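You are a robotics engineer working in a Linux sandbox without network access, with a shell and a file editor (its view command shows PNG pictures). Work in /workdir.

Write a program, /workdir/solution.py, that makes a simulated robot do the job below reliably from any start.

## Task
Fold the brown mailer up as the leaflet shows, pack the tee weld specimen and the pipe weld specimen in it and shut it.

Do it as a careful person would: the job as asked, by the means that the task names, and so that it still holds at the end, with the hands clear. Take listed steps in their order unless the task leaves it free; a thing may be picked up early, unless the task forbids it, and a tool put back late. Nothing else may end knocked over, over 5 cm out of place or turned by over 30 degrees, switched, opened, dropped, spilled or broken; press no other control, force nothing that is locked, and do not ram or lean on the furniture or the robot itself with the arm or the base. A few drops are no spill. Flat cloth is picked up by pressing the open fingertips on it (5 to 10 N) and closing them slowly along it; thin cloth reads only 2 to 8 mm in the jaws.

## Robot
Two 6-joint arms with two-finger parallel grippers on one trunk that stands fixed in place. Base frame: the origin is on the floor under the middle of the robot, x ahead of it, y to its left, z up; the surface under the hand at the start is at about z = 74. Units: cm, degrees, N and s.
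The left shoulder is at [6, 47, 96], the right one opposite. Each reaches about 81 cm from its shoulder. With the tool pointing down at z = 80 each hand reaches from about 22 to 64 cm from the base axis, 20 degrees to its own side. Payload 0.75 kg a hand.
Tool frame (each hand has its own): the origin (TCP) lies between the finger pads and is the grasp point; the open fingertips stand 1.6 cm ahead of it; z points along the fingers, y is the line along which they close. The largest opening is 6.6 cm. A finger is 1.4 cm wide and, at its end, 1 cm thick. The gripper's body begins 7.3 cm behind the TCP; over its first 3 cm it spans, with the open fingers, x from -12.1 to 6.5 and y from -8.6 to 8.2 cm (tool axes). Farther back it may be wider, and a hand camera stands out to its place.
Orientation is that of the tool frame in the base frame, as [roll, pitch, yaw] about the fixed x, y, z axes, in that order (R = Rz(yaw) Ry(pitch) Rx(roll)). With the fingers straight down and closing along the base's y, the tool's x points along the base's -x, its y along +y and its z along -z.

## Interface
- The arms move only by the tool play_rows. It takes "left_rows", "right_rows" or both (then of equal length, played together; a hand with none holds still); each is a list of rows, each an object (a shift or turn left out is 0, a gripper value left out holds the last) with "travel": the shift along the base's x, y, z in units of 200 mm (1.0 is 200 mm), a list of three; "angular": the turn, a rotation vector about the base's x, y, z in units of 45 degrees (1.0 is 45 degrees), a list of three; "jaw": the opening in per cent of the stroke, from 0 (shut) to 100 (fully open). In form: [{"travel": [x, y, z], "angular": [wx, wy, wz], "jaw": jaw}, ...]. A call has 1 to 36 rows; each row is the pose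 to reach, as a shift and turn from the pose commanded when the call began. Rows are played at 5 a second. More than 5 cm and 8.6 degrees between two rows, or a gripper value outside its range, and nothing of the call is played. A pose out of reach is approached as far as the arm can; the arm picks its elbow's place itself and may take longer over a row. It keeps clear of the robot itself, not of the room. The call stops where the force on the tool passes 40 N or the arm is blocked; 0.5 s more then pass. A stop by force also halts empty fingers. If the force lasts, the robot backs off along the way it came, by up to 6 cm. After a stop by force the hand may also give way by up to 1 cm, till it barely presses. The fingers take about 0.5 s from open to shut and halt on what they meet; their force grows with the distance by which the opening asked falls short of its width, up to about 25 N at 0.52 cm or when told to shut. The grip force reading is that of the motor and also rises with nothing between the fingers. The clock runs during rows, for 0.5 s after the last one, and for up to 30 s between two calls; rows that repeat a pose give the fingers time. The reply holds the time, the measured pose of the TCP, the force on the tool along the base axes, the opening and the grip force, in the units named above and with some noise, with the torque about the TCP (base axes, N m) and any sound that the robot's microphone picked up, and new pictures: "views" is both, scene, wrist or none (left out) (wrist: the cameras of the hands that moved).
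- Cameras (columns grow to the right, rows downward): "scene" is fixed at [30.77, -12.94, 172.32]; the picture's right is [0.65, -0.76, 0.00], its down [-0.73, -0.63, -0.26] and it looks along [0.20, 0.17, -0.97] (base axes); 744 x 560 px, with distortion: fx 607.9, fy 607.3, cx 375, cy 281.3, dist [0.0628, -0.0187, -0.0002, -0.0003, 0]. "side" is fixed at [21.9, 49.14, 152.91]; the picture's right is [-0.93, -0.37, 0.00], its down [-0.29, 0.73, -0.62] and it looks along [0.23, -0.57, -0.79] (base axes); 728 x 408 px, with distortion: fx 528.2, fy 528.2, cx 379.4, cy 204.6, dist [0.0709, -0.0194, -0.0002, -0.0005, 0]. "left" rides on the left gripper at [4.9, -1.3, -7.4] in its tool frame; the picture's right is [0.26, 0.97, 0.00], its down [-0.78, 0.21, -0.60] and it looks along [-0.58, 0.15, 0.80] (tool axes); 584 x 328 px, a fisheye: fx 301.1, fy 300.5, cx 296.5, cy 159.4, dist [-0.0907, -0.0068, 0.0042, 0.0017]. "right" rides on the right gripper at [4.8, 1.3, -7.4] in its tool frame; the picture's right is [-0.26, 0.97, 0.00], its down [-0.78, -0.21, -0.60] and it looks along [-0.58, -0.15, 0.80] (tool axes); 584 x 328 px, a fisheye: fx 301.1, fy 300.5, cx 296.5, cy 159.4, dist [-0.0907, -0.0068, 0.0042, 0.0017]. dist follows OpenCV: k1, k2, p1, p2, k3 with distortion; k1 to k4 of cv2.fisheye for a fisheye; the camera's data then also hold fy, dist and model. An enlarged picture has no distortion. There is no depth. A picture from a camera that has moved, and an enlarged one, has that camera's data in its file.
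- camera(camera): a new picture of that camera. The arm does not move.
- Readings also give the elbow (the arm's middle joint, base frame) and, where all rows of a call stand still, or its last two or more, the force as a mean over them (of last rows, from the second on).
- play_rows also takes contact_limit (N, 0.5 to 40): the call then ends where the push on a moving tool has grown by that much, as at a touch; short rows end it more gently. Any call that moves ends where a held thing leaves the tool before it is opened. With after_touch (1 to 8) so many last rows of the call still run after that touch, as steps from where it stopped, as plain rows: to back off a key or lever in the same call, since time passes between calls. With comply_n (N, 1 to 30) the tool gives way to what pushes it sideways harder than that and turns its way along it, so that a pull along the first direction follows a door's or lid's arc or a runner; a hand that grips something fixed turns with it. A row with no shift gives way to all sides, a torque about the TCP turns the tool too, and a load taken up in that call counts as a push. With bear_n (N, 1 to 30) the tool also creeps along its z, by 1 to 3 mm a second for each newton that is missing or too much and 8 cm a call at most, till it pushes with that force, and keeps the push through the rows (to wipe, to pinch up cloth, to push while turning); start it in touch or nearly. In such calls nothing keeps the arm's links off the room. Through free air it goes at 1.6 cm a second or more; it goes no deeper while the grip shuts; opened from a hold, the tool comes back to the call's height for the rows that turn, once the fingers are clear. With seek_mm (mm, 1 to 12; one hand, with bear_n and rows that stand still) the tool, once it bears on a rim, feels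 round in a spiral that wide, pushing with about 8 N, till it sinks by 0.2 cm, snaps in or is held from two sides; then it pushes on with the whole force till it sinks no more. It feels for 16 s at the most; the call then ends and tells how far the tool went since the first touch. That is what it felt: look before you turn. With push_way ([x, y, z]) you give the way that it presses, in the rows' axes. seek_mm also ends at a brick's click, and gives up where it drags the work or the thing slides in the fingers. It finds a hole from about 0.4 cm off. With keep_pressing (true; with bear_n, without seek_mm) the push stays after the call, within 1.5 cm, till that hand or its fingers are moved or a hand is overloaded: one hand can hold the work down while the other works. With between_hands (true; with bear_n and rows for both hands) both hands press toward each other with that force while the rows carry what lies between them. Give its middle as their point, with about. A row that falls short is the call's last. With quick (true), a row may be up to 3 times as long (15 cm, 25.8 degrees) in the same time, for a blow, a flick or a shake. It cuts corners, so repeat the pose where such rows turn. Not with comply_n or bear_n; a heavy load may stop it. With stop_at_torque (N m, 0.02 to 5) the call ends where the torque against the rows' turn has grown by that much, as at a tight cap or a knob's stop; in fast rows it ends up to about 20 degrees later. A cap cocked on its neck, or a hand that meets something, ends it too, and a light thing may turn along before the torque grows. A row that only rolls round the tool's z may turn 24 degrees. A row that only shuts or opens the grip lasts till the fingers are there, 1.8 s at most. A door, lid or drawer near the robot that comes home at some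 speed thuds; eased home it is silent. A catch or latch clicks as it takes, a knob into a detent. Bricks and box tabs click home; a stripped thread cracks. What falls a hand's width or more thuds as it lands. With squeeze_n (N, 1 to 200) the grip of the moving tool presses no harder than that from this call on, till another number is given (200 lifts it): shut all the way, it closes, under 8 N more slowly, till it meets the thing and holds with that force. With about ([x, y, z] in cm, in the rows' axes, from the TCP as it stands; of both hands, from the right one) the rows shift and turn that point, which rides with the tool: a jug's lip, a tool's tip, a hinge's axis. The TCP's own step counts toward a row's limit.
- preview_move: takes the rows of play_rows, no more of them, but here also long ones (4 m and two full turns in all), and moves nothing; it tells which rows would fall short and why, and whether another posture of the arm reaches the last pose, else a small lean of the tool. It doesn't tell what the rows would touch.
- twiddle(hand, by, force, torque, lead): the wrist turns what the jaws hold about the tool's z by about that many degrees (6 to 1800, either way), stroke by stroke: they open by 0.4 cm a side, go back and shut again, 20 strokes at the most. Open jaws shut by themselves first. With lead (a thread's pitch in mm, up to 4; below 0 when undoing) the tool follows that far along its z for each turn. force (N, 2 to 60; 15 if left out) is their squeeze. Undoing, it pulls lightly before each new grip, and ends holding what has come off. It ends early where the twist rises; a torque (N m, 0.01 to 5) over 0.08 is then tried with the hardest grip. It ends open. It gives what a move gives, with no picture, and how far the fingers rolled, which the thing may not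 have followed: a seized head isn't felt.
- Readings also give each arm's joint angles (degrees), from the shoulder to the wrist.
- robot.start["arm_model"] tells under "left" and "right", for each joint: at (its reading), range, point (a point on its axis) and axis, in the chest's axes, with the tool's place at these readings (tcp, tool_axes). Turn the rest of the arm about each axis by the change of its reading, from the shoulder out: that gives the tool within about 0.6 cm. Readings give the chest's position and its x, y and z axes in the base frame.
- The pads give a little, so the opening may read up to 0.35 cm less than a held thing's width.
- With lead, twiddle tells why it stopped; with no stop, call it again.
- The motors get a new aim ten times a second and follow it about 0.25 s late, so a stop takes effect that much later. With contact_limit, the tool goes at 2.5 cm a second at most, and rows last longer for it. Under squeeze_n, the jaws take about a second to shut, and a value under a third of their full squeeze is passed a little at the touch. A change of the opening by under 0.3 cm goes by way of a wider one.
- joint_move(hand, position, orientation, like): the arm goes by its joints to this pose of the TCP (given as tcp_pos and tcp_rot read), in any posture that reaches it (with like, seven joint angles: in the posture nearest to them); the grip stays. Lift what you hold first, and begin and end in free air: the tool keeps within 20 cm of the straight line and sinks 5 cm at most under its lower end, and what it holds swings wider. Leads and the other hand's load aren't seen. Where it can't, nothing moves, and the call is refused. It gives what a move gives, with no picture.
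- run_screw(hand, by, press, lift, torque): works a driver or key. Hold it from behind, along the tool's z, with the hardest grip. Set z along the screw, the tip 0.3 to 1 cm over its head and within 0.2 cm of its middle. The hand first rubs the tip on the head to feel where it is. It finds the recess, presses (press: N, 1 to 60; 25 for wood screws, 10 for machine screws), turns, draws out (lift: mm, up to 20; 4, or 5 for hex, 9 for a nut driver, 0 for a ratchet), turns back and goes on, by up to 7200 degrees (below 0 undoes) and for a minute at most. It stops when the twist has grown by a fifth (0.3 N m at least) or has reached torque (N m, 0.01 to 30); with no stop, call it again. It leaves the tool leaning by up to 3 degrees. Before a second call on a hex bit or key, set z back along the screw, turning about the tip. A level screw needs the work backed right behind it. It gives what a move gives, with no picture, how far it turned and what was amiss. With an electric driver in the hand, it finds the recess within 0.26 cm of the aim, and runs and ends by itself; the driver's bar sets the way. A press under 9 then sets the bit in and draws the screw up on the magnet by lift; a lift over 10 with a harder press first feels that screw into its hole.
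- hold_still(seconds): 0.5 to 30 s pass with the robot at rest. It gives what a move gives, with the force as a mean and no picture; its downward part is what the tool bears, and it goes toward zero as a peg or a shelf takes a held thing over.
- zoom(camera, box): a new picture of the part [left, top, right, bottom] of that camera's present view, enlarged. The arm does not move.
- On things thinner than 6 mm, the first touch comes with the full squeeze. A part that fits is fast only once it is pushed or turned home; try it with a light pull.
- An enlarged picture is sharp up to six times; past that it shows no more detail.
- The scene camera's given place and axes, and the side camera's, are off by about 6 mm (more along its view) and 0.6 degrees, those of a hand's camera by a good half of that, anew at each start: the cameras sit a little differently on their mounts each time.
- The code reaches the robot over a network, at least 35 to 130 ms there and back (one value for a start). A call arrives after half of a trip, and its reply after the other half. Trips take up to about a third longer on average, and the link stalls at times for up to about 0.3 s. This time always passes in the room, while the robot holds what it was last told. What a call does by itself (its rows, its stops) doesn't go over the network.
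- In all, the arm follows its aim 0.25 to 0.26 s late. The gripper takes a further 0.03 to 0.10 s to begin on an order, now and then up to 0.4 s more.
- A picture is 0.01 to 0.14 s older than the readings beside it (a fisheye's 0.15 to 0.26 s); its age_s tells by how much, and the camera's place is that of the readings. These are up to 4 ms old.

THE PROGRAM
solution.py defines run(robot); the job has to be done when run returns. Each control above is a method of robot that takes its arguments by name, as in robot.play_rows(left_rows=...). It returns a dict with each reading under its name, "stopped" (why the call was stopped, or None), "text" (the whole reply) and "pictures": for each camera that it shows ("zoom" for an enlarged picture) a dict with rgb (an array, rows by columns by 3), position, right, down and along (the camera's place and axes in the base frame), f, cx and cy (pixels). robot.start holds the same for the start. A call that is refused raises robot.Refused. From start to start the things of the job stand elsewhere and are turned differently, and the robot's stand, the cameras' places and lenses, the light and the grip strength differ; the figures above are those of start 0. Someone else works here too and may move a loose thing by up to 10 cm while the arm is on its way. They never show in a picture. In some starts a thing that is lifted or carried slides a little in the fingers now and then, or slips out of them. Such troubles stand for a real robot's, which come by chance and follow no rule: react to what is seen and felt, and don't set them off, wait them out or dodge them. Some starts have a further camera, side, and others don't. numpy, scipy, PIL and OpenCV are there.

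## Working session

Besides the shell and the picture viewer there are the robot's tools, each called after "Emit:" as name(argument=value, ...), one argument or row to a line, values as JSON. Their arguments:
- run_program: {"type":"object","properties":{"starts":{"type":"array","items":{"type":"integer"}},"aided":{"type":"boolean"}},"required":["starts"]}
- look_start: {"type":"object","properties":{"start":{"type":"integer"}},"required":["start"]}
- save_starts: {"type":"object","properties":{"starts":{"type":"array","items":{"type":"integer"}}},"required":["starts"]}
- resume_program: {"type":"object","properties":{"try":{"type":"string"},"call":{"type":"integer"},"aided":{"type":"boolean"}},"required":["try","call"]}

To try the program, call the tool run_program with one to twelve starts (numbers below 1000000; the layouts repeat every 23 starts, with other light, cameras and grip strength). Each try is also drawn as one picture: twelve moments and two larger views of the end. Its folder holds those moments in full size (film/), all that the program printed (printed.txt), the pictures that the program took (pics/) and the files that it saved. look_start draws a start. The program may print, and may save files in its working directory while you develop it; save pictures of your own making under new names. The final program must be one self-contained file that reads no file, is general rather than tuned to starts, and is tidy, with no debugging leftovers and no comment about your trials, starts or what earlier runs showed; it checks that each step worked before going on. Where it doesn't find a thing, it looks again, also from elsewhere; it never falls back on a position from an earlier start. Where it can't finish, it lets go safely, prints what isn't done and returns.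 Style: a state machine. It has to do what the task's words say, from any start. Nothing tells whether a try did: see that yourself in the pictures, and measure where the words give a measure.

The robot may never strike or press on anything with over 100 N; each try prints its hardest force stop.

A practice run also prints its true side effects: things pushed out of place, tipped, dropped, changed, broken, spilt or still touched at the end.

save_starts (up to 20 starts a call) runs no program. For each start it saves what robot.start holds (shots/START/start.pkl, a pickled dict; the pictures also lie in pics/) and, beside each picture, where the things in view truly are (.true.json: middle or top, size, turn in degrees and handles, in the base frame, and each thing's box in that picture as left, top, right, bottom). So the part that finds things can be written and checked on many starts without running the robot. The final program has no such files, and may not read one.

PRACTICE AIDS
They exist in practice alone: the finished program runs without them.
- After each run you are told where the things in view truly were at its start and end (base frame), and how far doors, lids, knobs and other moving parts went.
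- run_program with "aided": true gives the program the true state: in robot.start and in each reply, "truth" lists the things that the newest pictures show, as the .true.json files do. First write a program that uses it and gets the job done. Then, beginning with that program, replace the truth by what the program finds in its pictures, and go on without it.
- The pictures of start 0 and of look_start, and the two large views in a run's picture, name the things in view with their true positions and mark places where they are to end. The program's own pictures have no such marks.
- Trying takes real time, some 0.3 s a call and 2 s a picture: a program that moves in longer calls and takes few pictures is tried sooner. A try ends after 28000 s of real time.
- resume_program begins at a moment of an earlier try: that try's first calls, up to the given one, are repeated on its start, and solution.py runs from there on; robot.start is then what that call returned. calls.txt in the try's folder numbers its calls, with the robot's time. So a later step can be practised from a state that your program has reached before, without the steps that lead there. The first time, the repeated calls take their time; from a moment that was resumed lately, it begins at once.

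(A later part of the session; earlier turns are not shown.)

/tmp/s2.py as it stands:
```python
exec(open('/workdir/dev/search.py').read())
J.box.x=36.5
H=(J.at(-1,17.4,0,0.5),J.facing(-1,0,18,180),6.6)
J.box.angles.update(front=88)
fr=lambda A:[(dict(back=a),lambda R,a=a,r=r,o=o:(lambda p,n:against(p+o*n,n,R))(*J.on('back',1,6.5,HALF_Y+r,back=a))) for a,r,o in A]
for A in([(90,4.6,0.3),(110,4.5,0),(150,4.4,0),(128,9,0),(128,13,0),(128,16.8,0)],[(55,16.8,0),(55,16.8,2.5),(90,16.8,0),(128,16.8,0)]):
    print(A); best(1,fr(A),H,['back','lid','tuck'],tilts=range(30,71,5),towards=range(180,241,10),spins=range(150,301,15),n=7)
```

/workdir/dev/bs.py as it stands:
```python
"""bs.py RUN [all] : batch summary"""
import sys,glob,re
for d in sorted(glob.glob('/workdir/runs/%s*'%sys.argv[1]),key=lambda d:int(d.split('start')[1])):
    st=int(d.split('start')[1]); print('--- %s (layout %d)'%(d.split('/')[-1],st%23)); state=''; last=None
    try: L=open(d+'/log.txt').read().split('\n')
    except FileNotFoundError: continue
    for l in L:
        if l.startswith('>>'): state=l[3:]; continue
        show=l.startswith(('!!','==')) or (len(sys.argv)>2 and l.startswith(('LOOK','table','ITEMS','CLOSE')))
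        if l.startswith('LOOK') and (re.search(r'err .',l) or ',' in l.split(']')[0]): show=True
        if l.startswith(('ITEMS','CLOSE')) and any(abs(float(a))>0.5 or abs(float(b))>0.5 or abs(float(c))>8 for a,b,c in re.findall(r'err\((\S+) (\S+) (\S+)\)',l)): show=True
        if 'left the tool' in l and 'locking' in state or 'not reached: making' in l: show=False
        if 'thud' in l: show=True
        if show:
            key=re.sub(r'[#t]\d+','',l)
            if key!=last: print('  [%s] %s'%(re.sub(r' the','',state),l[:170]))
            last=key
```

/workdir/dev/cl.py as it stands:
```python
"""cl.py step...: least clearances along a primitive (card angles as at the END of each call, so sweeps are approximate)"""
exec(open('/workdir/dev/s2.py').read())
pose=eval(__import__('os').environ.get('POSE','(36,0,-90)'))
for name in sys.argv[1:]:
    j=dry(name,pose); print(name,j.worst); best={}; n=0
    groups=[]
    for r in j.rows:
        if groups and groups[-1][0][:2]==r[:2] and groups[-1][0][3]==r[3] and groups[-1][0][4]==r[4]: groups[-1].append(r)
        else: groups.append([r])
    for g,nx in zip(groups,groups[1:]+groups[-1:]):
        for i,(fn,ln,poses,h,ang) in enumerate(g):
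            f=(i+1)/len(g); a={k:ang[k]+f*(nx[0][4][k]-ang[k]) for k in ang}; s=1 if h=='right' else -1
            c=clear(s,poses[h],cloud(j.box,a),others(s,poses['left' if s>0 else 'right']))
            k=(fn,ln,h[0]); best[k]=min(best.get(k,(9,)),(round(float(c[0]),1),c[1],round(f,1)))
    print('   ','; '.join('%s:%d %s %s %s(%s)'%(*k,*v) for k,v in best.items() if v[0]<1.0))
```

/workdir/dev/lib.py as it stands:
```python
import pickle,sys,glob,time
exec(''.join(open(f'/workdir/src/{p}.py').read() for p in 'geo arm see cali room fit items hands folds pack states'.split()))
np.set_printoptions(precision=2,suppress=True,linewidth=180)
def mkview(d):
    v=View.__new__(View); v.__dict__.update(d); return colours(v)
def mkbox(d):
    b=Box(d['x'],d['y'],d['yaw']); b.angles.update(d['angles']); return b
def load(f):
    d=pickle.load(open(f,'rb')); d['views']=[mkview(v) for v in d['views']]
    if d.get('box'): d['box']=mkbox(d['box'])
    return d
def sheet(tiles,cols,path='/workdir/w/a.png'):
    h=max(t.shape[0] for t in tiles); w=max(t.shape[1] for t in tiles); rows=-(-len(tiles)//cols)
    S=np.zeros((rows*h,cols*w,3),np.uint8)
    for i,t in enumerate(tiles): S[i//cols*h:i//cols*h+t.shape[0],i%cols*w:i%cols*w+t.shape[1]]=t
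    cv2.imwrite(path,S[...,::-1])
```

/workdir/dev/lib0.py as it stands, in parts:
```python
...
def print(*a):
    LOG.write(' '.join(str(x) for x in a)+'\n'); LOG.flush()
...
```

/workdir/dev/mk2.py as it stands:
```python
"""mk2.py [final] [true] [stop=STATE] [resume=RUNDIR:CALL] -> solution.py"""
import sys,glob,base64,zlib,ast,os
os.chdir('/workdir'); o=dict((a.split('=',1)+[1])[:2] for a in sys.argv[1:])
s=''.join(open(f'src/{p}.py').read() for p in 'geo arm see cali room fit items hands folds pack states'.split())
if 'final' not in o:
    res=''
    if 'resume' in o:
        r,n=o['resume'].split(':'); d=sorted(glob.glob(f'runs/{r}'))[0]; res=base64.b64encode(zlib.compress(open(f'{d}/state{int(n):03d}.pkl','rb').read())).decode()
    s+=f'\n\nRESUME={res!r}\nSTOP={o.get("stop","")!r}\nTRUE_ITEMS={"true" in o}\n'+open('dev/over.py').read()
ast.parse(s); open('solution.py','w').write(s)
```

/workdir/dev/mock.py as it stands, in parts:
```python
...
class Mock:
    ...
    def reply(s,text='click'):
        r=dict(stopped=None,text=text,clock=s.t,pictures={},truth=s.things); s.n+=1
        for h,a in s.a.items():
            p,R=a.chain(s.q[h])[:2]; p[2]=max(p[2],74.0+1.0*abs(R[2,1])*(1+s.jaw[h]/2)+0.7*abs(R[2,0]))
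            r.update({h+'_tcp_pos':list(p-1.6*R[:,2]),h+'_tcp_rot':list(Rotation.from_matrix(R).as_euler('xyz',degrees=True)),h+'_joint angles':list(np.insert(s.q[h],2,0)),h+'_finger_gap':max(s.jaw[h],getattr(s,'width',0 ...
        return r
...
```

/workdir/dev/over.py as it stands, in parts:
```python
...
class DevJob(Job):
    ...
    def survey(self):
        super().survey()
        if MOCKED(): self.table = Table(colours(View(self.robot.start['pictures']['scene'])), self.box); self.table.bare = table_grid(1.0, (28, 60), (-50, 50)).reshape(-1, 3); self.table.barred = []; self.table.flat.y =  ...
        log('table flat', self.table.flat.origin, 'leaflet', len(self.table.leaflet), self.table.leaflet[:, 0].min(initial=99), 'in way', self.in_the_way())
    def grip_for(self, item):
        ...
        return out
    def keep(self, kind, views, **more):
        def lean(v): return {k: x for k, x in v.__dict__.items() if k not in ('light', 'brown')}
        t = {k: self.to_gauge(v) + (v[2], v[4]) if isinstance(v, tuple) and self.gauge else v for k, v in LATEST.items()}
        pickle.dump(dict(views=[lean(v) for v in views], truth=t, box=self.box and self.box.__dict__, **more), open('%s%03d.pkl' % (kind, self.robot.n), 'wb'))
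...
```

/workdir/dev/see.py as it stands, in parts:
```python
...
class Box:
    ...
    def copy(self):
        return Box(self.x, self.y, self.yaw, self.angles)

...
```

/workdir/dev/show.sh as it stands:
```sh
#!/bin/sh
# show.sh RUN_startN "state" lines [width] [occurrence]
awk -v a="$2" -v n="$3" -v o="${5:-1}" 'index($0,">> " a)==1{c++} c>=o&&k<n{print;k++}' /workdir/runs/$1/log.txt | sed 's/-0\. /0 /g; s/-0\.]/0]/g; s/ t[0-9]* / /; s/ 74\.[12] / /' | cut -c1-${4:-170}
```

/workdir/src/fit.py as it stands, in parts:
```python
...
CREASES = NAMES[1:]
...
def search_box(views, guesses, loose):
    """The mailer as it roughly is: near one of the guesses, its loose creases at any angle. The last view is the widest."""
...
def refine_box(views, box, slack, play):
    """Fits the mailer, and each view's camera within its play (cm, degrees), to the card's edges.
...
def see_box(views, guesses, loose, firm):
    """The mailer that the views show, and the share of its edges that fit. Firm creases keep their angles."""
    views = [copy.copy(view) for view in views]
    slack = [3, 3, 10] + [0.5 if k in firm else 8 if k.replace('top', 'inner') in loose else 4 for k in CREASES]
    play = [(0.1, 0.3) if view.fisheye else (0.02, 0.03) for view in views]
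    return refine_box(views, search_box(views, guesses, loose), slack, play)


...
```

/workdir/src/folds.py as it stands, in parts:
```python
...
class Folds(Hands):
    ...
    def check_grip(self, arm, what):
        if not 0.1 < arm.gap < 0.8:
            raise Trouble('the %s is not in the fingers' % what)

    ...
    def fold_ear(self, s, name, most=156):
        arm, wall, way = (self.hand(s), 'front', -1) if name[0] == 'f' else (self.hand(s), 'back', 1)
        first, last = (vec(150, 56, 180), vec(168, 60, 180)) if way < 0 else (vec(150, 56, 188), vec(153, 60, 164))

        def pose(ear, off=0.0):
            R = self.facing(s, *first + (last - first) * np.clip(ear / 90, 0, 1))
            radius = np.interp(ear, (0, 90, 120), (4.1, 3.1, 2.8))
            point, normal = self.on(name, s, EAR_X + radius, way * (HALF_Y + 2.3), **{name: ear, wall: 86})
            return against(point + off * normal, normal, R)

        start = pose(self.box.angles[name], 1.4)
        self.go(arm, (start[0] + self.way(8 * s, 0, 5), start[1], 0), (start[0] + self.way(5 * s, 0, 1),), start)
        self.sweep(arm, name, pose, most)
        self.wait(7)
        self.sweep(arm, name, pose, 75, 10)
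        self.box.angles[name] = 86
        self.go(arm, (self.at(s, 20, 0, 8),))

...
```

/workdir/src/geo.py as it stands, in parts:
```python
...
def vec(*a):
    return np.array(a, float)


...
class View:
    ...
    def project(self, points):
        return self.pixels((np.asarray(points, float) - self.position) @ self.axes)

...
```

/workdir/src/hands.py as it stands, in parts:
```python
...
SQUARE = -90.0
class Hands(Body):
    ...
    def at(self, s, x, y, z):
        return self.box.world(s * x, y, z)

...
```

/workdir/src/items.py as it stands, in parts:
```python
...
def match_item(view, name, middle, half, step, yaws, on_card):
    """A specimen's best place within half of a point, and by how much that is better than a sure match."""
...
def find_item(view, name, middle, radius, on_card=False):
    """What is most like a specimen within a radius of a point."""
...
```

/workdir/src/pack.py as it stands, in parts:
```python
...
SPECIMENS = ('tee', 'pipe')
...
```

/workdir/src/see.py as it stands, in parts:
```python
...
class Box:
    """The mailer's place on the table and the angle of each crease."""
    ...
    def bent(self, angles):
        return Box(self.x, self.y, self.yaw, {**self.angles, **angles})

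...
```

```bash
cd /workdir; sed -i 's/vec(153, 60, 164))/vec(159, 60, 165))/' src/folds.py; sed -i '/self.firm -= set(state.loose or ())/d' src/states.py; python3 dev/cl.py earsR; sed -n 144,163p runs/057_start31/log.txt | cut -c1-170; cat > w/t2.py <<'EOF'
exec(open('/workdir/dev/lib.py').read())
for f in sys.argv[1:]:
    d=load(f); G=[mkbox(g) for g in d['guesses']]; T=d['truth']
    for extra in (set(),{'lid','tuck'},{'lid','tuck','wingL','wingR'}):
        b,q=see_box(d['views'],G,d['loose'],set(d['firm'])|extra-set(d['loose']))
        print(f[-24:],sorted(extra),'q%.2f'%q,np.round([b.x-T['box'][0],b.y-T['box'][1],b.yaw-T['box'][2]],1),' '.join('%s %.0f/%.0f'%(k,b.angles[k],T.get(k,0)) for k in CREASES if k in ('front','back','lid','tuck') or abs(b.angles[k]-T.get(k,0))>4))
EOF
python3 w/t2.py runs/057_start31/look26*.pkl runs/057_start31/look27*.pkl
```

```text
earsR (np.float64(13.487751097666973), 'fold_ear:1509 r j6=-157')
    hold_wall:1476 l 0.1 roo/front(1.0); hold_wall:1477 l 0.1 roo/front(0.5); fold_ear:1509 r 0.6 bul/wingR(1.0); fold_ear:1511 r 0.6 tip/bearR(0.3)
  set_front.sweep #253 t480 r[2.8 -1.4 3.2] e[-0.4 -0.1 0.7] g0.0 F22 | box(38.1 -5.5 74.1 -88 0) fearR=-4 front=139 fearL=-4
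  set_front.sweep #255 t494 r[3.1 -8.1 4.7] e[-0.1 0.1 -0.1] g0.0 | fearR=-1 front=85 fearL=-1
  set_front.rise #256 t496 r[3.1 -8.1 14.6] e[-0.1 0.1 -0.1] g0.0 l[-18.2 -0. 9.7] e[-0.1 -0. -0.1] g6.6 |
  look.travel #257 t502 r[21.3 -4.2 19.] e[0.1 0. -0.] g6.6 l[-22.7 -4.6 19.] e[0. 0.2 0.] g6.6 |
LOOK #261 q[0.47, 0.48] (38.0 -5.7 -89) front=97 | err front+13
>> folding the back wall #261 t504
  hold_flap #262 t520 l[-17.8 0. 11.9] e[-0. 0. -0.1] g6.6 |
  press #263 t522 l[-17.6 0.1 1.4] e[0.2 0.1 0.1] g6.6 |
  press #266 t526 l[-18. 0.1 0.5] e[0.1 0.1 0.7] g6.5 |
  set_back #267 t531 r[5.8 20.4 7.2] e[-0.4 -0.3 -0.3] g0.0 |
  set_back.sweep #268 t537 r[6.4 -3.8 14.] e[0.2 0.5 -0.1] g0.0 | box(38.0 -5.6 74.6 -89 2) lid=6
  set_back #269 t541 r[6.2 3. 4.5] e[0. -0.1 0.2] g0.0 | box(38.2 -5.6 74.2 -88 0) back=130 lid=1
  set_back.sweep #270 t543 r[6.2 2.4 3.7] e[0. 1.2 1.2] g0.0 | bearR=-4 back=139 bearL=-4
  set_back.sweep #272 t558 r[6.3 6.2 4.6] e[0.1 -0.1 -0.1] g0.0 | bearR=-8 back=92 bearL=-8
  set_back #273 t560 r[20.8 -0.1 10.] e[-0.2 -0.1 0.] g0.0 |
  set_back.rise #274 t563 l[-18.2 -0. 11.6] e[-0.1 -0. -0.1] g6.6 |
  look.travel #275 t568 r[21.1 -5.1 19.1] e[-0. -0.1 0.1] g6.6 l[-23. -3.9 18.9] e[-0.2 0. -0.1] g6.6 |
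LOOK #279 q[0.55] (38.0 -5.8 -89) back=84 | err back-8
>> folding the right ears #279 t570
  hold_wall #280 t580 l[2.5 -5.1 7.5] e[-0.1 0.3 -0.2] g3.9 | back=86
/057_start31/look261.pkl [] q0.47 [ 0.1  0.  -0. ] front 97/85 back 38/39 lid 0/-0 tuck 0/0
/057_start31/look261.pkl ['lid', 'tuck'] q0.47 [ 0.1  0.  -0. ] front 97/85 back 38/39 lid 1/-0 tuck 1/0
/057_start31/look261.pkl ['lid', 'tuck', 'wingL', 'wingR'] q0.47 [ 0.1  0.  -0. ] front 97/85 back 38/39 lid 1/-0 tuck 1/0
/057_start31/look279.pkl [] q0.55 [ 0.1  0.1 -0.1] front 85/85 back 84/92 lid 3/1 tuck 1/0
/057_start31/look279.pkl ['lid', 'tuck'] q0.55 [ 0.1  0.1 -0.1] front 85/85 back 86/92 lid 1/1 tuck 0/0
/057_start31/look279.pkl ['lid', 'tuck', 'wingL', 'wingR'] q0.55 [ 0.1  0.1 -0.1] front 85/85 back 86/92 lid 1/1 tuck 0/0
```

```bash
cd /workdir; cat > w/t3.py <<'EOF'
exec(open('/workdir/dev/lib.py').read())
def fit(views,box,loose,firm):
    views = [copy.copy(view) for view in views]
    slack = [3, 3, 10] + [0.5 if k in firm else 8 if k.replace('top', 'inner') in loose else 4 for k in CREASES]
    play = [(0.1, 0.3) if view.fisheye else (0.02, 0.03) for view in views]
    return refine_box(views,box,slack,play)
for f in sys.argv[1:]:
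    d=load(f); G=[mkbox(g) for g in d['guesses']]; T=d['truth']
    if not d['loose']: continue
    t=time.time(); s=search_box(d['views'],G,d['loose']); t1=time.time()-t
    if max(abs(s.angles[k]-G[0].angles[k]) for k in d['loose'])<7: continue
    o=f[-19:-4]+' '
    for b0 in (s,s.bent(G[0].angles)):
        t=time.time(); b,q=fit(d['views'],b0,d['loose'],d['firm'])
        o+='| q%.2f '%q+' '.join('%s %.0f>%.0f/%.0f'%(k,b0.angles[k],b.angles[k],T.get(k,0)) for k in d['loose'])
    print(o)
print(t1,time.time()-t)
EOF
ls runs/057*/look*.pkl | wc -l; ls runs/057*/look*.pkl | awk 'NR%2' | OMP_NUM_THREADS=1 xargs python3 w/t3.py > w/o1.txt & ls runs/057*/look*.pkl | awk 'NR%2==0' | OMP_NUM_THREADS=1 xargs python3 w/t3.py > w/o2.txt; wait; cat w/o1.txt w/o2.txt | sort | cut -c1-140
```

```text
157
1.7896690368652344 0.10035967826843262
1.7971954345703125 0.0968625545501709
start24/look241 | q0.49 front 110>99/83| q0.54 front 88>84/83
start31/look175 | q0.62 wingR 54>45/43| q0.63 wingR 46>44/43
start31/look213 | q0.56 front 17>18/15 back 40>38/41| q0.11 front 0>0/15 back 40>29/41
start31/look261 | q0.47 front 103>97/85| q0.54 front 88>85/85
start31/look323 | q0.68 fearL 93>91/91 bearL 86>83/82| q0.68 fearL 86>90/91 bearL 86>83/82
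start31/look534 | q0.67 wingR 3>5/5| q0.62 wingR 92>93/5
start35/look167 | q0.56 back 40>41/42 wingR 10>6/5| q0.56 back 46>41/42 wingR 3>5/5
start35/look202 | q0.57 front 53>59/59| q0.44 front 88>85/59
start36/look195 | q0.61 front 60>61/61| q0.50 front 88>80/61
start38/look162 | q0.57 back 40>40/41 wingR 10>7/6| q0.57 back 46>41/41 wingR 3>6/6
start38/look198 | q0.54 front 100>84/85| q0.54 front 88>84/85
start38/look323 | q0.68 outerR 50>51/52 innerR 57>55/69| q0.59 outerR 90>98/52 innerR 85>87/69
start38/look345 | q0.65 outerR 50>51/52 innerR 50>49/69| q0.54 outerR 90>96/52 innerR 55>53/69
start38/look369 | q0.63 outerR 50>52/52 innerR 40>41/30| q0.54 outerR 90>88/52 innerR 49>54/30
start38/look392 | q0.64 outerR 53>51/52 innerR 41>41/31| q0.55 outerR 90>90/52 innerR 41>38/31
start46/look123 | q0.68 wingR 16>16/15| q0.67 wingR 46>20/15
start46/look187 | q0.52 back 40>39/40 wingR 10>6/5| q0.52 back 46>40/40 wingR 3>5/5
start46/look221 | q0.52 front 103>84/85| q0.52 front 88>84/85
start46/look270 | q0.69 fearL 14>10/-1 bearL -1>-1/-1| q0.71 fearL 0>1/-1 bearL -1>-1/-1
start46/look284 | q0.69 fearL 14>10/-1 bearL -1>-1/-1| q0.70 fearL 3>1/-1 bearL -1>-1/-1
start50/look116 | q0.69 wingR 20>21/21| q0.69 wingR 46>24/21
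start50/look175 | q0.56 back 40>41/41 wingR 10>7/6| q0.56 back 46>41/41 wingR 3>6/6
start50/look194 | q0.54 front 53>61/60 back 38>39/40| q0.54 front 60>61/60 back 41>39/40
start50/look209 | q0.63 front 60>61/60| q0.50 front 88>78/60
start52/look145 | q0.68 wingR 20>19/20| q0.67 wingR 46>23/20
start52/look341 | q0.69 outerR 50>51/52 innerR 53>54/68| q0.62 outerR 90>96/52 innerR 85>86/68
start52/look364 | q0.59 outerR 50>50/52 innerR 90>89/68| q0.55 outerR 90>93/52 innerR 54>53/68
start52/look384 | q0.70 outerR 53>51/52 innerR 50>51/68| q0.62 outerR 50>50/52 innerR 89>90/68
start52/look419 | q0.69 outerR 50>50/52 innerR 53>52/71| q0.60 outerR 90>94/52 innerR 85>89/71
start53/look133 | q0.69 wingR 13>13/13| q0.69 wingR 46>17/13
start53/look226 | q0.52 front 100>85/84| q0.52 front 88>85/84
start53/look256 | q0.65 fearR 14>10/-1 bearR -1>-1/-1| q0.65 fearR 0>0/-1 bearR -1>-1/-1
start57/look183 | q0.55 back 40>40/41 wingR 10>4/4| q0.55 back 46>41/41 wingR 3>3/4
start57/look217 | q0.59 front 100>83/84| q0.60 front 88>83/84
start57/look330 | q0.70 outerR 50>51/52 innerR 54>55/65| q0.62 outerR 90>89/52 innerR 85>86/65
start57/look367 | q0.68 outerR 50>51/52 innerR 55>56/68| q0.62 outerR 90>88/52 innerR 85>86/68
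start57/look402 | q0.69 outerR 50>51/52 innerR 56>57/68| q0.62 outerR 90>89/52 innerR 85>87/68
start57/look436 | q0.69 outerR 51>51/52 innerR 54>56/69| q0.62 outerR 90>87/52 innerR 85>86/69
```

```bash
cd /workdir; python3 - <<'EOF'
F='src/fit.py'
s=open(F).read()
def sub(a,b):
    global s
    assert a in s,a; s=s.replace(a,b)
sub('''    views = [copy.copy(view) for view in views]
    slack = [3, 3, 10]''','''    slack = [3, 3, 10]''')
sub('''    return refine_box(views, search_box(views, guesses, loose), slack, play)
''','''    rough = search_box(views, guesses, loose)
    return max((refine_box([copy.copy(view) for view in views], box, slack, play)
                for box in (rough, rough.bent(guesses[0].angles))), key=lambda sight: sight[1])
''')
open(F,'w').write(s)
F='dev/over.py'
s=open(F).read()
sub("            if MOCKED():\n                for h, a in job.arms","            if job.table: job.table.__dict__.setdefault('middle', Box(35.5, 0, SQUARE))\n            if MOCKED():\n                for h, a in job.arms")
open(F,'w').write(s)
EOF
python3 dev/mk2.py true resume=057_start52:209; OMP_NUM_THREADS=1 python3 dev/mock.py 14 n; grep -E "^!!|^==" w/mock14/log.txt | head; grep -c . w/mock14/log.txt
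```

```text
calls 280 pictures 15 time 164
!! trouble: the front wall is not in the fingers @ ['fold_ears', 'hold_wall', 'check_grip']
!! not reached: folding the right ears
!! trouble: the front wall is not in the fingers @ ['fold_ears', 'hold_wall', 'check_grip']
!! not reached: folding the right ears
!! trouble: the front wall is not in the fingers @ ['fold_ears', 'hold_wall', 'check_grip']
!! not reached: folding the right ears
== GAVE UP it did not work in 3 tries folding the right ears
61
```

```bash
cd /workdir; sed -i "s/getattr(s,'width',0)/getattr(s,'width',0.3)/" dev/mock.py; python3 - <<'EOF'
F='/workdir/dev/over.py'
s=open(F).read()
s=s.replace("    def keep(self, kind","    def check_grip(self, *a):\n        if not MOCKED(): super().check_grip(*a)\n    def keep(self, kind")
open(F,'w').write(s)
EOF
python3 dev/mk2.py true resume=057_start52:209; OMP_NUM_THREADS=1 python3 dev/mock.py 14 n; grep -E "^!!|^==" w/mock14/log.txt | head
```

```text
calls 470 pictures 39 time 563
== DONE t563 {'lid': -0.0, 'tuck': None, 'front': -0.0, 'back': -0.0}
```

Emit:
resume_program(
  try="057_start52",
  call=209,
  aided=true,
)

```text
start 52: the program ran to its end; ended at 1077 s after 305 calls; force stops 0; side effects: none; picture: runs/058_start52/film.png
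truly, at the start (base frame, cm): brown mailer middle [35.2, -5.2, 74.1], turned -116.0 degrees; tee weld specimen middle [37.4, -36.9, 74.8], turned 137.0 degrees; brown mailer inside top [35.6, -5.4, 74.3], turned -116.0 degrees; pipe weld specimen middle [59.8, 18.2, 74.8], turned 57.0 degrees; brown mailer right lid wing middle [45.0, -21.6, 74.1], turned to 0.0 degrees (shut 90.0, open 0.0); brown mailer right back ear middle [37.3, -18.8, 74.1], turned to 0.0 degrees (shut 90.0, open 0.0); brown mailer right inner wall middle [26.8, -22.0, 74.1], turned to 0.0 degrees (shut 90.0, open 0.0); brown mailer right wall top middle [28.3, -19.1, 74.1], turned to -0.0 degrees (shut 90.0, open 0.0); brown mailer right outer wall middle [29.7, -16.2, 74.1], turned to -0.0 degrees (shut 90.0, open 0.0); brown mailer lid middle [49.6, -12.3, 74.1], turned to -0.0 degrees (shut 90.0, open 0.0); brown mailer tuck flap middle [56.4, -15.7, 74.1], turned to -0.0 degrees (shut 90.0, open 0.0); brown mailer back wall middle [42.5, -8.8, 74.1], turned to -0.0 degrees (shut 90.0, open 0.0); monitor power key middle [49.3, -69.4, 102.2], slid to -0.0 (shut 0.0, open 0.2); brown mailer right front ear middle [23.1, -11.7, 74.1], turned to -0.0 degrees (shut 90.0, open 0.0); brown mailer left lid wing middle [54.2, -3.1, 74.1], turned to 0.0 degrees (shut 90.0, open 0.0); brown mailer left back ear middle [47.3, 1.3, 74.1], turned to 0.0 degrees (shut 90.0, open 0.0)
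truly, at the end (base frame, cm): brown mailer middle [37.2, 1.1, 74.1], turned -88.0 degrees; tee weld specimen middle [36.3, -2.3, 75.1], turned -89.0 degrees; brown mailer inside top [37.6, 1.1, 74.3], turned -88.0 degrees; pipe weld specimen middle [36.5, 4.1, 75.1], turned 44.0 degrees; brown mailer left wall top middle [36.9, 10.1, 80.1], turned to 84.2 degrees (shut 90.0, open 0.0); brown mailer right wall top middle [37.5, -8.0, 80.1], turned to 82.5 degrees (shut 90.0, open 0.0); brown mailer left front ear middle [34.0, 10.0, 77.0], turned to 89.4 degrees (shut 90.0, open 0.0); brown mailer left outer wall middle [36.9, 10.4, 77.1], turned to 89.6 degrees (shut 90.0, open 0.0); brown mailer left inner wall middle [37.0, 9.7, 77.3], turned to 95.0 degrees (shut 90.0, open 0.0); brown mailer left lid wing middle [37.1, 8.8, 77.7], turned to 102.0 degrees (shut 90.0, open 0.0); brown mailer right front ear middle [34.5, -8.0, 77.0], turned to 89.4 degrees (shut 90.0, open 0.0); brown mailer left back ear middle [39.8, 10.1, 76.9], turned to 89.5 degrees (shut 90.0, open 0.0); brown mailer right outer wall middle [37.5, -8.3, 77.1], turned to 89.6 degrees (shut 90.0, open 0.0); brown mailer right inner wall middle [37.4, -7.6, 77.3], turned to 96.8 degrees (shut 90.0, open 0.0); brown mailer right lid wing middle [37.5, -6.9, 77.7], turned to 95.1 degrees (shut 90.0, open 0.0); brown mailer right back ear middle [40.3, -7.9, 76.9], turned to 89.5 degrees (shut 90.0, open 0.0)
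truly, parts that move: brown mailer right lid wing turns from 90 (shut) to 0 (open) degrees: 0 at the start, -13.5 to 161.1 on the way, 95.1 at the end; brown mailer right back ear turns from 90 (shut) to 0 (open) degrees: 0 at the start, -21.6 to 144.8 on the way, 89.5 at the end; brown mailer right inner wall turns from 90 (shut) to 0 (open) degrees: 0 at the start, 0 to 109.8 on the way, 96.8 at the end; brown mailer right wall top turns from 90 (shut) to 0 (open) degrees: -0 at the start, -0 to 96.5 on the way, 82.5 at the end; brown mailer right outer wall turns from 90 (shut) to 0 (open) degrees: -0 at the start, -0.1 to 90.3 on the way, 89.6 at the end; brown mailer lid turns from 90 (shut) to 0 (open) degrees: -0 at the start, -0.3 to 91.5 on the way, 91.5 at the end; brown mailer tuck flap turns from 90 (shut) to 0 (open) degrees: -0 at the start, -0.2 to 115.8 on the way, 88 at the end; brown mailer back wall turns from 90 (shut) to 0 (open) degrees: -0 at the start, -0 to 145.6 on the way, 91.1 at the end
```

```bash
cd /workdir; python3 dev/bs.py 058 all | cut -c1-160; dev/show.sh 058_start52 "folding the front wall" 28 170 1 | grep -v "press\|hold_down\|travel"
```

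```text
--- 058_start52 (layout 6)
  [folding front wall #209 t0] LOOK #226 q[0.53] (37.9 -0.4 -90) front=85 | err fearR+10 fearL+12
  [folding back wall #226 t389] LOOK #246 q[0.57] (36.9 -0.5 -93) back=85 | err fearR+5 fearL+10
  [folding right ears #246 t450] LOOK #267 q[0.69] (37.3 -0.5 -93) fearR=88 bearR=86 | err fearL+10
  [folding left ears #267 t517] LOOK #287 q[0.72] (37.5 -0.5 -93) fearL=88 bearL=86 | err
  [raising left side #287 t582] LOOK #305 q[0.75] (37.8 -0.5 -94) outerL=40 | err
  [locking right side #305 t626] LOOK #336 q[0.67] (38.0 -0.4 -93) outerR=90 innerR=87 | err
  [locking left side #336 t693] LOOK #365 q[0.69] (38.6 -0.5 -93) outerL=89 innerL=85 | err
  [sliding #365 t766] LOOK #376 q[0.7] (35.7 0.0 -90)  | err
  [packing tee specimen #376 t791] CLOSE #379 tee(37.1 -37.5 138) m0.06 err(0.0 -0.2 1)
  [packing tee specimen #376 t791] CLOSE #382 tee(37.0 -37.5 138) m-0.02 err(-0.1 -0.2 1)
  [packing tee specimen #376 t791] LOOK #403 q[0.69] (35.7 0.0 -91)  | err
  [packing pipe specimen #403 t831] CLOSE #406 pipe(51.9 23.1 0) m0.19 err(0.1 0.3 0)
  [packing pipe specimen #403 t831] CLOSE #409 pipe(52.0 23.0 0) m0.12 err(0.2 0.2 0)
  [packing pipe specimen #403 t831] !! missed inside pipe
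  [packing pipe specimen #403 t831] LOOK #431 q[0.7] (35.7 -0.0 -91)  | err
  [folding right wing #431 t877] LOOK #450 q[0.72] (36.3 0.2 -90) wingR=96 | err
  [folding left wing #450 t926] LOOK #470 q[0.71] (36.3 0.2 -90) wingL=103 | err
  [folding tuck flap #470 t979] LOOK #484 q[0.76] (36.9 0.2 -90) tuck=48 | err
  [shutting lid #484 t1020] !! #496 stopped in row 4 (right hand): the held thing left the tool; the commanded pose is now the []
  [shutting lid #484 t1020] LOOK #514 q[0.72] (37.4 0.6 -89) lid=92 tuck=86 | err
  [shutting lid #484 t1020] == DONE t1077 {'lid': 91.5, 'tuck': 88.0, 'front': 89.2, 'back': 91.1}
>> folding the front wall #209 t0
  set_front #216 r[2.4 -10.6 4.3] e[0. 0 0] g0.0 |
  set_front.sweep #217 r[1.8 -1.7 3.2] e[-0.6 -0.4 0.7] g0.0 F20 | box(37.7 0.0 -90 0) fearR=-9 fearL=-9 front=140
  set_front #218 r[1.8 -1.6 3.] e[-0.6 -0.2 0.8] g0.0 F22 | fearR=-17 fearL=-17 front=143
  set_front.sweep #220 r[2.3 -8.2 4.8] e[-0.1 0.1 0.] g0.0 | fearR=-12 fearL=-12 front=87
  set_front #221 r[5.2 -8.4 13.8] e[-0.2 -0.1 0.] g0.0 l[-5.1 3. 9.8] e[0 -0.1 0.] g0.0 |
LOOK #226 q[0.53] (37.9 -0.4 -90) front=85 | err fearR+10 fearL+12
>> folding the back wall #226 t389
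  set_back #232 r[5.9 20.3 7.6] e[-0.3 -0.2 -0.3] g0.0 |
  set_back.sweep #233 r[6.5 -3.7 14.1] e[0.3 0.6 0] g0.0 | box(36.9 -0.1 74.3 -93 1) lid=6
  set_back #234 r[6.4 3.2 4.7] e[0.2 0.3 0.1] g0.0 | back=109 lid=1
  set_back.sweep #235 r[6.3 1.5 3.3] e[0.1 0.6 0.6] g0.0 | back=135
  set_back #236 r[6.2 1.5 3.] e[0. 0.9 1.] g0.0 | bearR=-3 bearL=-3 back=138
  set_back #237 r[6.2 1.5 2.8] e[0 1.1 1.5] g0.0 | bearR=-6 bearL=-6 back=140
  set_back.sweep #239 r[6.3 6.2 4.4] e[0.1 0 -0.2] g0.0 | bearR=-9 bearL=-9 back=86
  set_back #240 r[21. 0.2 9.9] e[0 0.2 -0.1] g0.0 |
  set_back.rise #241 l[-18. 0. 11.9] e[0. 0. 0] g6.6 |
LOOK #246 q[0.57] (36.9 -0.5 -93) back=85 | err fearR+5 fearL+10
>> folding the right ears #246 t450
  hold_wall #247 l[2.6 -5.3 7.7] e[0. 0 0.] g4.0 |
```

View /workdir/runs/058_start52/film.png

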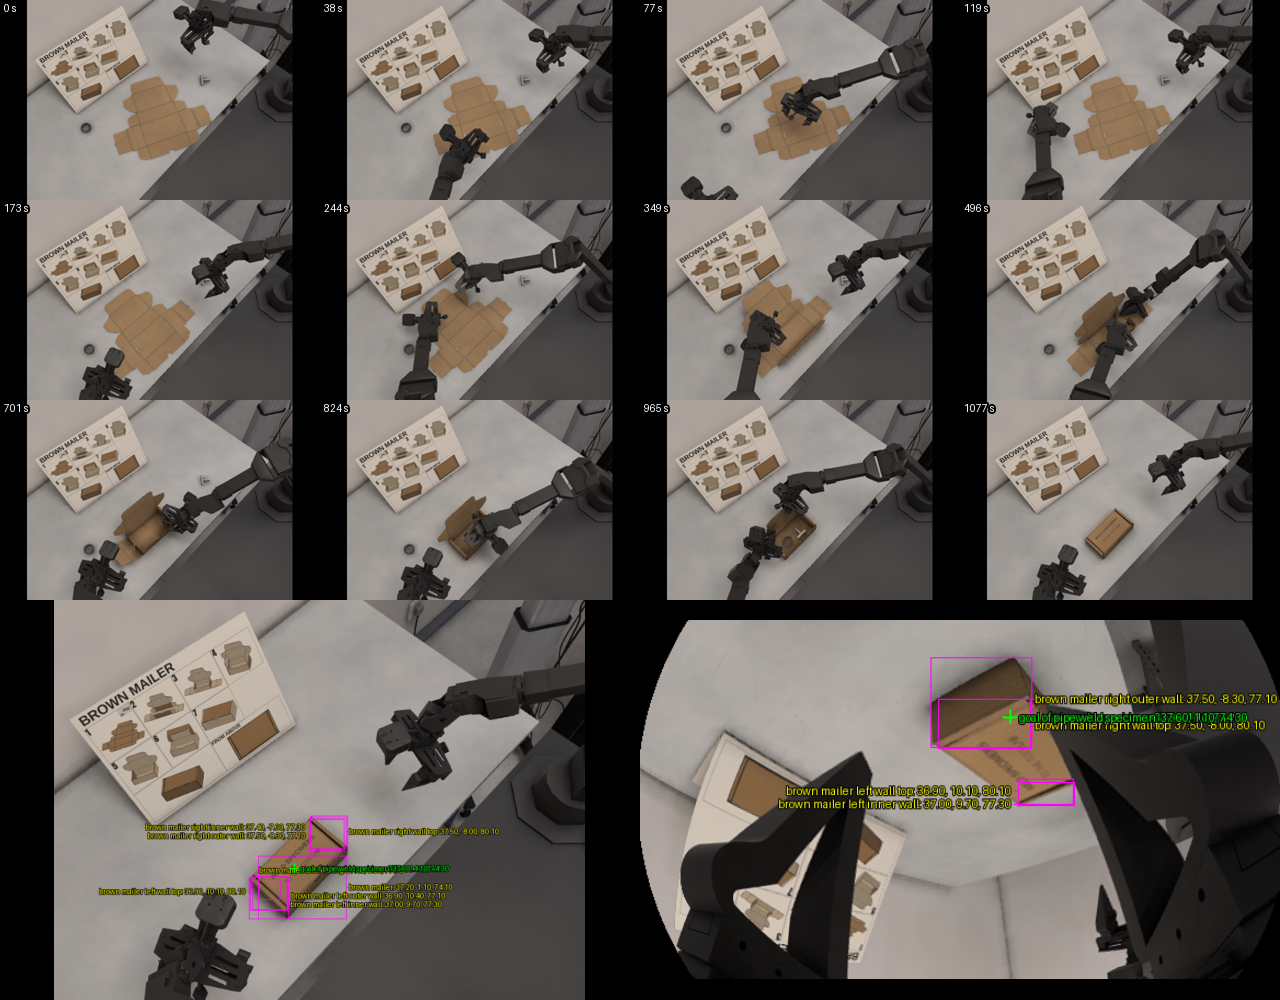

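```bash
cd /workdir; cat > w/t4.py <<'EOF'
exec(open('/workdir/dev/lib.py').read())
tiles=[]
for f in sorted(glob.glob('runs/057_start31/hand*.pkl')+glob.glob('runs/058*/hand*.pkl')):
    d=load(f); v=d['views'][0]
    if d['caller']=='look_inside' or f.endswith(('hand404.pkl','hand403.pkl','hand402.pkl','hand405.pkl')):
        im=v.rgb.copy(); o=f[-22:]+' '+d['caller']
        for n in SPECIMENS:
            t=d['truth'][n]; p=v.project(vec(t[0],t[1],75.6)); cv2.circle(im,tuple(np.clip(p,-999,999).astype(int).tolist()),2,(255,0,0),-1)
            it=find_item(v,n,d['box'].origin,8,True); at=match_item(v,n,vec(t[0],t[1],74),0.6,0.1,t[2]+np.arange(-10,11,2.5),True)
            o+=' | %s best m%.2f e(%.1f %.1f) at truth m%.2f'%(n,it.merit,it.x-t[0],it.y-t[1],at.merit)
        print(o); tiles.append(im)
sheet(tiles,2)
EOF
python3 w/t4.py; sed -n 255,268p runs/057_start31/log.txt | cut -c1-150
```

```text
57_start31/hand402.pkl close_look | tee best m-0.73 e(-12.6 45.6) at truth m0.05 | pipe best m-0.57 e(-20.9 -28.6) at truth m-0.57
57_start31/hand405.pkl close_look | tee best m-0.73 e(-7.4 45.6) at truth m-0.19 | pipe best m-0.57 e(-20.9 -28.6) at truth m-0.57
57_start31/hand415.pkl look_inside | tee best m-0.28 e(5.6 54.2) at truth m-0.73 | pipe best m-0.22 e(-13.9 -34.9) at truth m-0.46
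57_start31/hand442.pkl look_inside | tee best m0.12 e(0.3 0.1) at truth m0.11 | pipe best m-0.24 e(-9.3 -21.3) at truth m-0.32
57_start31/hand471.pkl look_inside | tee best m0.10 e(0.2 0.1) at truth m0.10 | pipe best m-0.23 e(0.5 -0.6) at truth m-0.24
58_start52/hand398.pkl look_inside | tee best m0.08 e(0.1 0.2) at truth m0.09 | pipe best m-0.23 e(-12.7 -15.7) at truth m-0.52
58_start52/hand426.pkl look_inside | tee best m0.11 e(-0.1 0.1) at truth m0.11 | pipe best m-0.23 e(0.1 -3.7) at truth m-0.36
>> packing the tee specimen #399 t893
   grip tee right tilt 16 width 0.8
  hover.travel #400 t901 r[45.4 4.2 9.4] e[0.2 0.4 0.1] g6.7 |
CLOSE #402 tee(43.8 -52.0 22) m0.06 err(0.3 0.4 2)
  hover #403 t904 r[45.4 4.1 4.6] e[0.2 0.6 0.3] g6.7 | tee(38.9 -52.0 74.8 3 0)
!! trouble: the tee specimen is not where it was @ ['pack', 'pick', 'hover', 'close_look', 'close_look']
  withdraw #406 t911 l[-26.6 -5.7 28.4] e[-0.1 0.2 0.1] g6.6 |
  withdraw #407 t914 r[47.6 4.5 13.9] e[0.4 0.2 -0.1] g6.7 |
  look.travel #408 t919 r[21.1 -4.5 19.3] e[0.4 0.3 0.3] g6.7 l[-23.3 -4. 19.3] e[-0. 0.2 0.3] g6.6 |
LOOK #412 q[0.58] (39.3 -6.2 -89)  | err
  look_inside.travel #413 t926 r[0.4 -2. 10.1] e[0.4 0. 0.1] g6.7 |
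INSIDE #415
  find_items.travel #416 t935 l[-44.4 -8.8 18.2] e[-0. -0.1 0.2] g6.6 r[31.9 -9.3 18.4] e[0.3 0.4 0.4] g6.7 |
ITEMS #417 tee(38.5 -52.0 5) m0.13 err(0.3 0.4 3)
```

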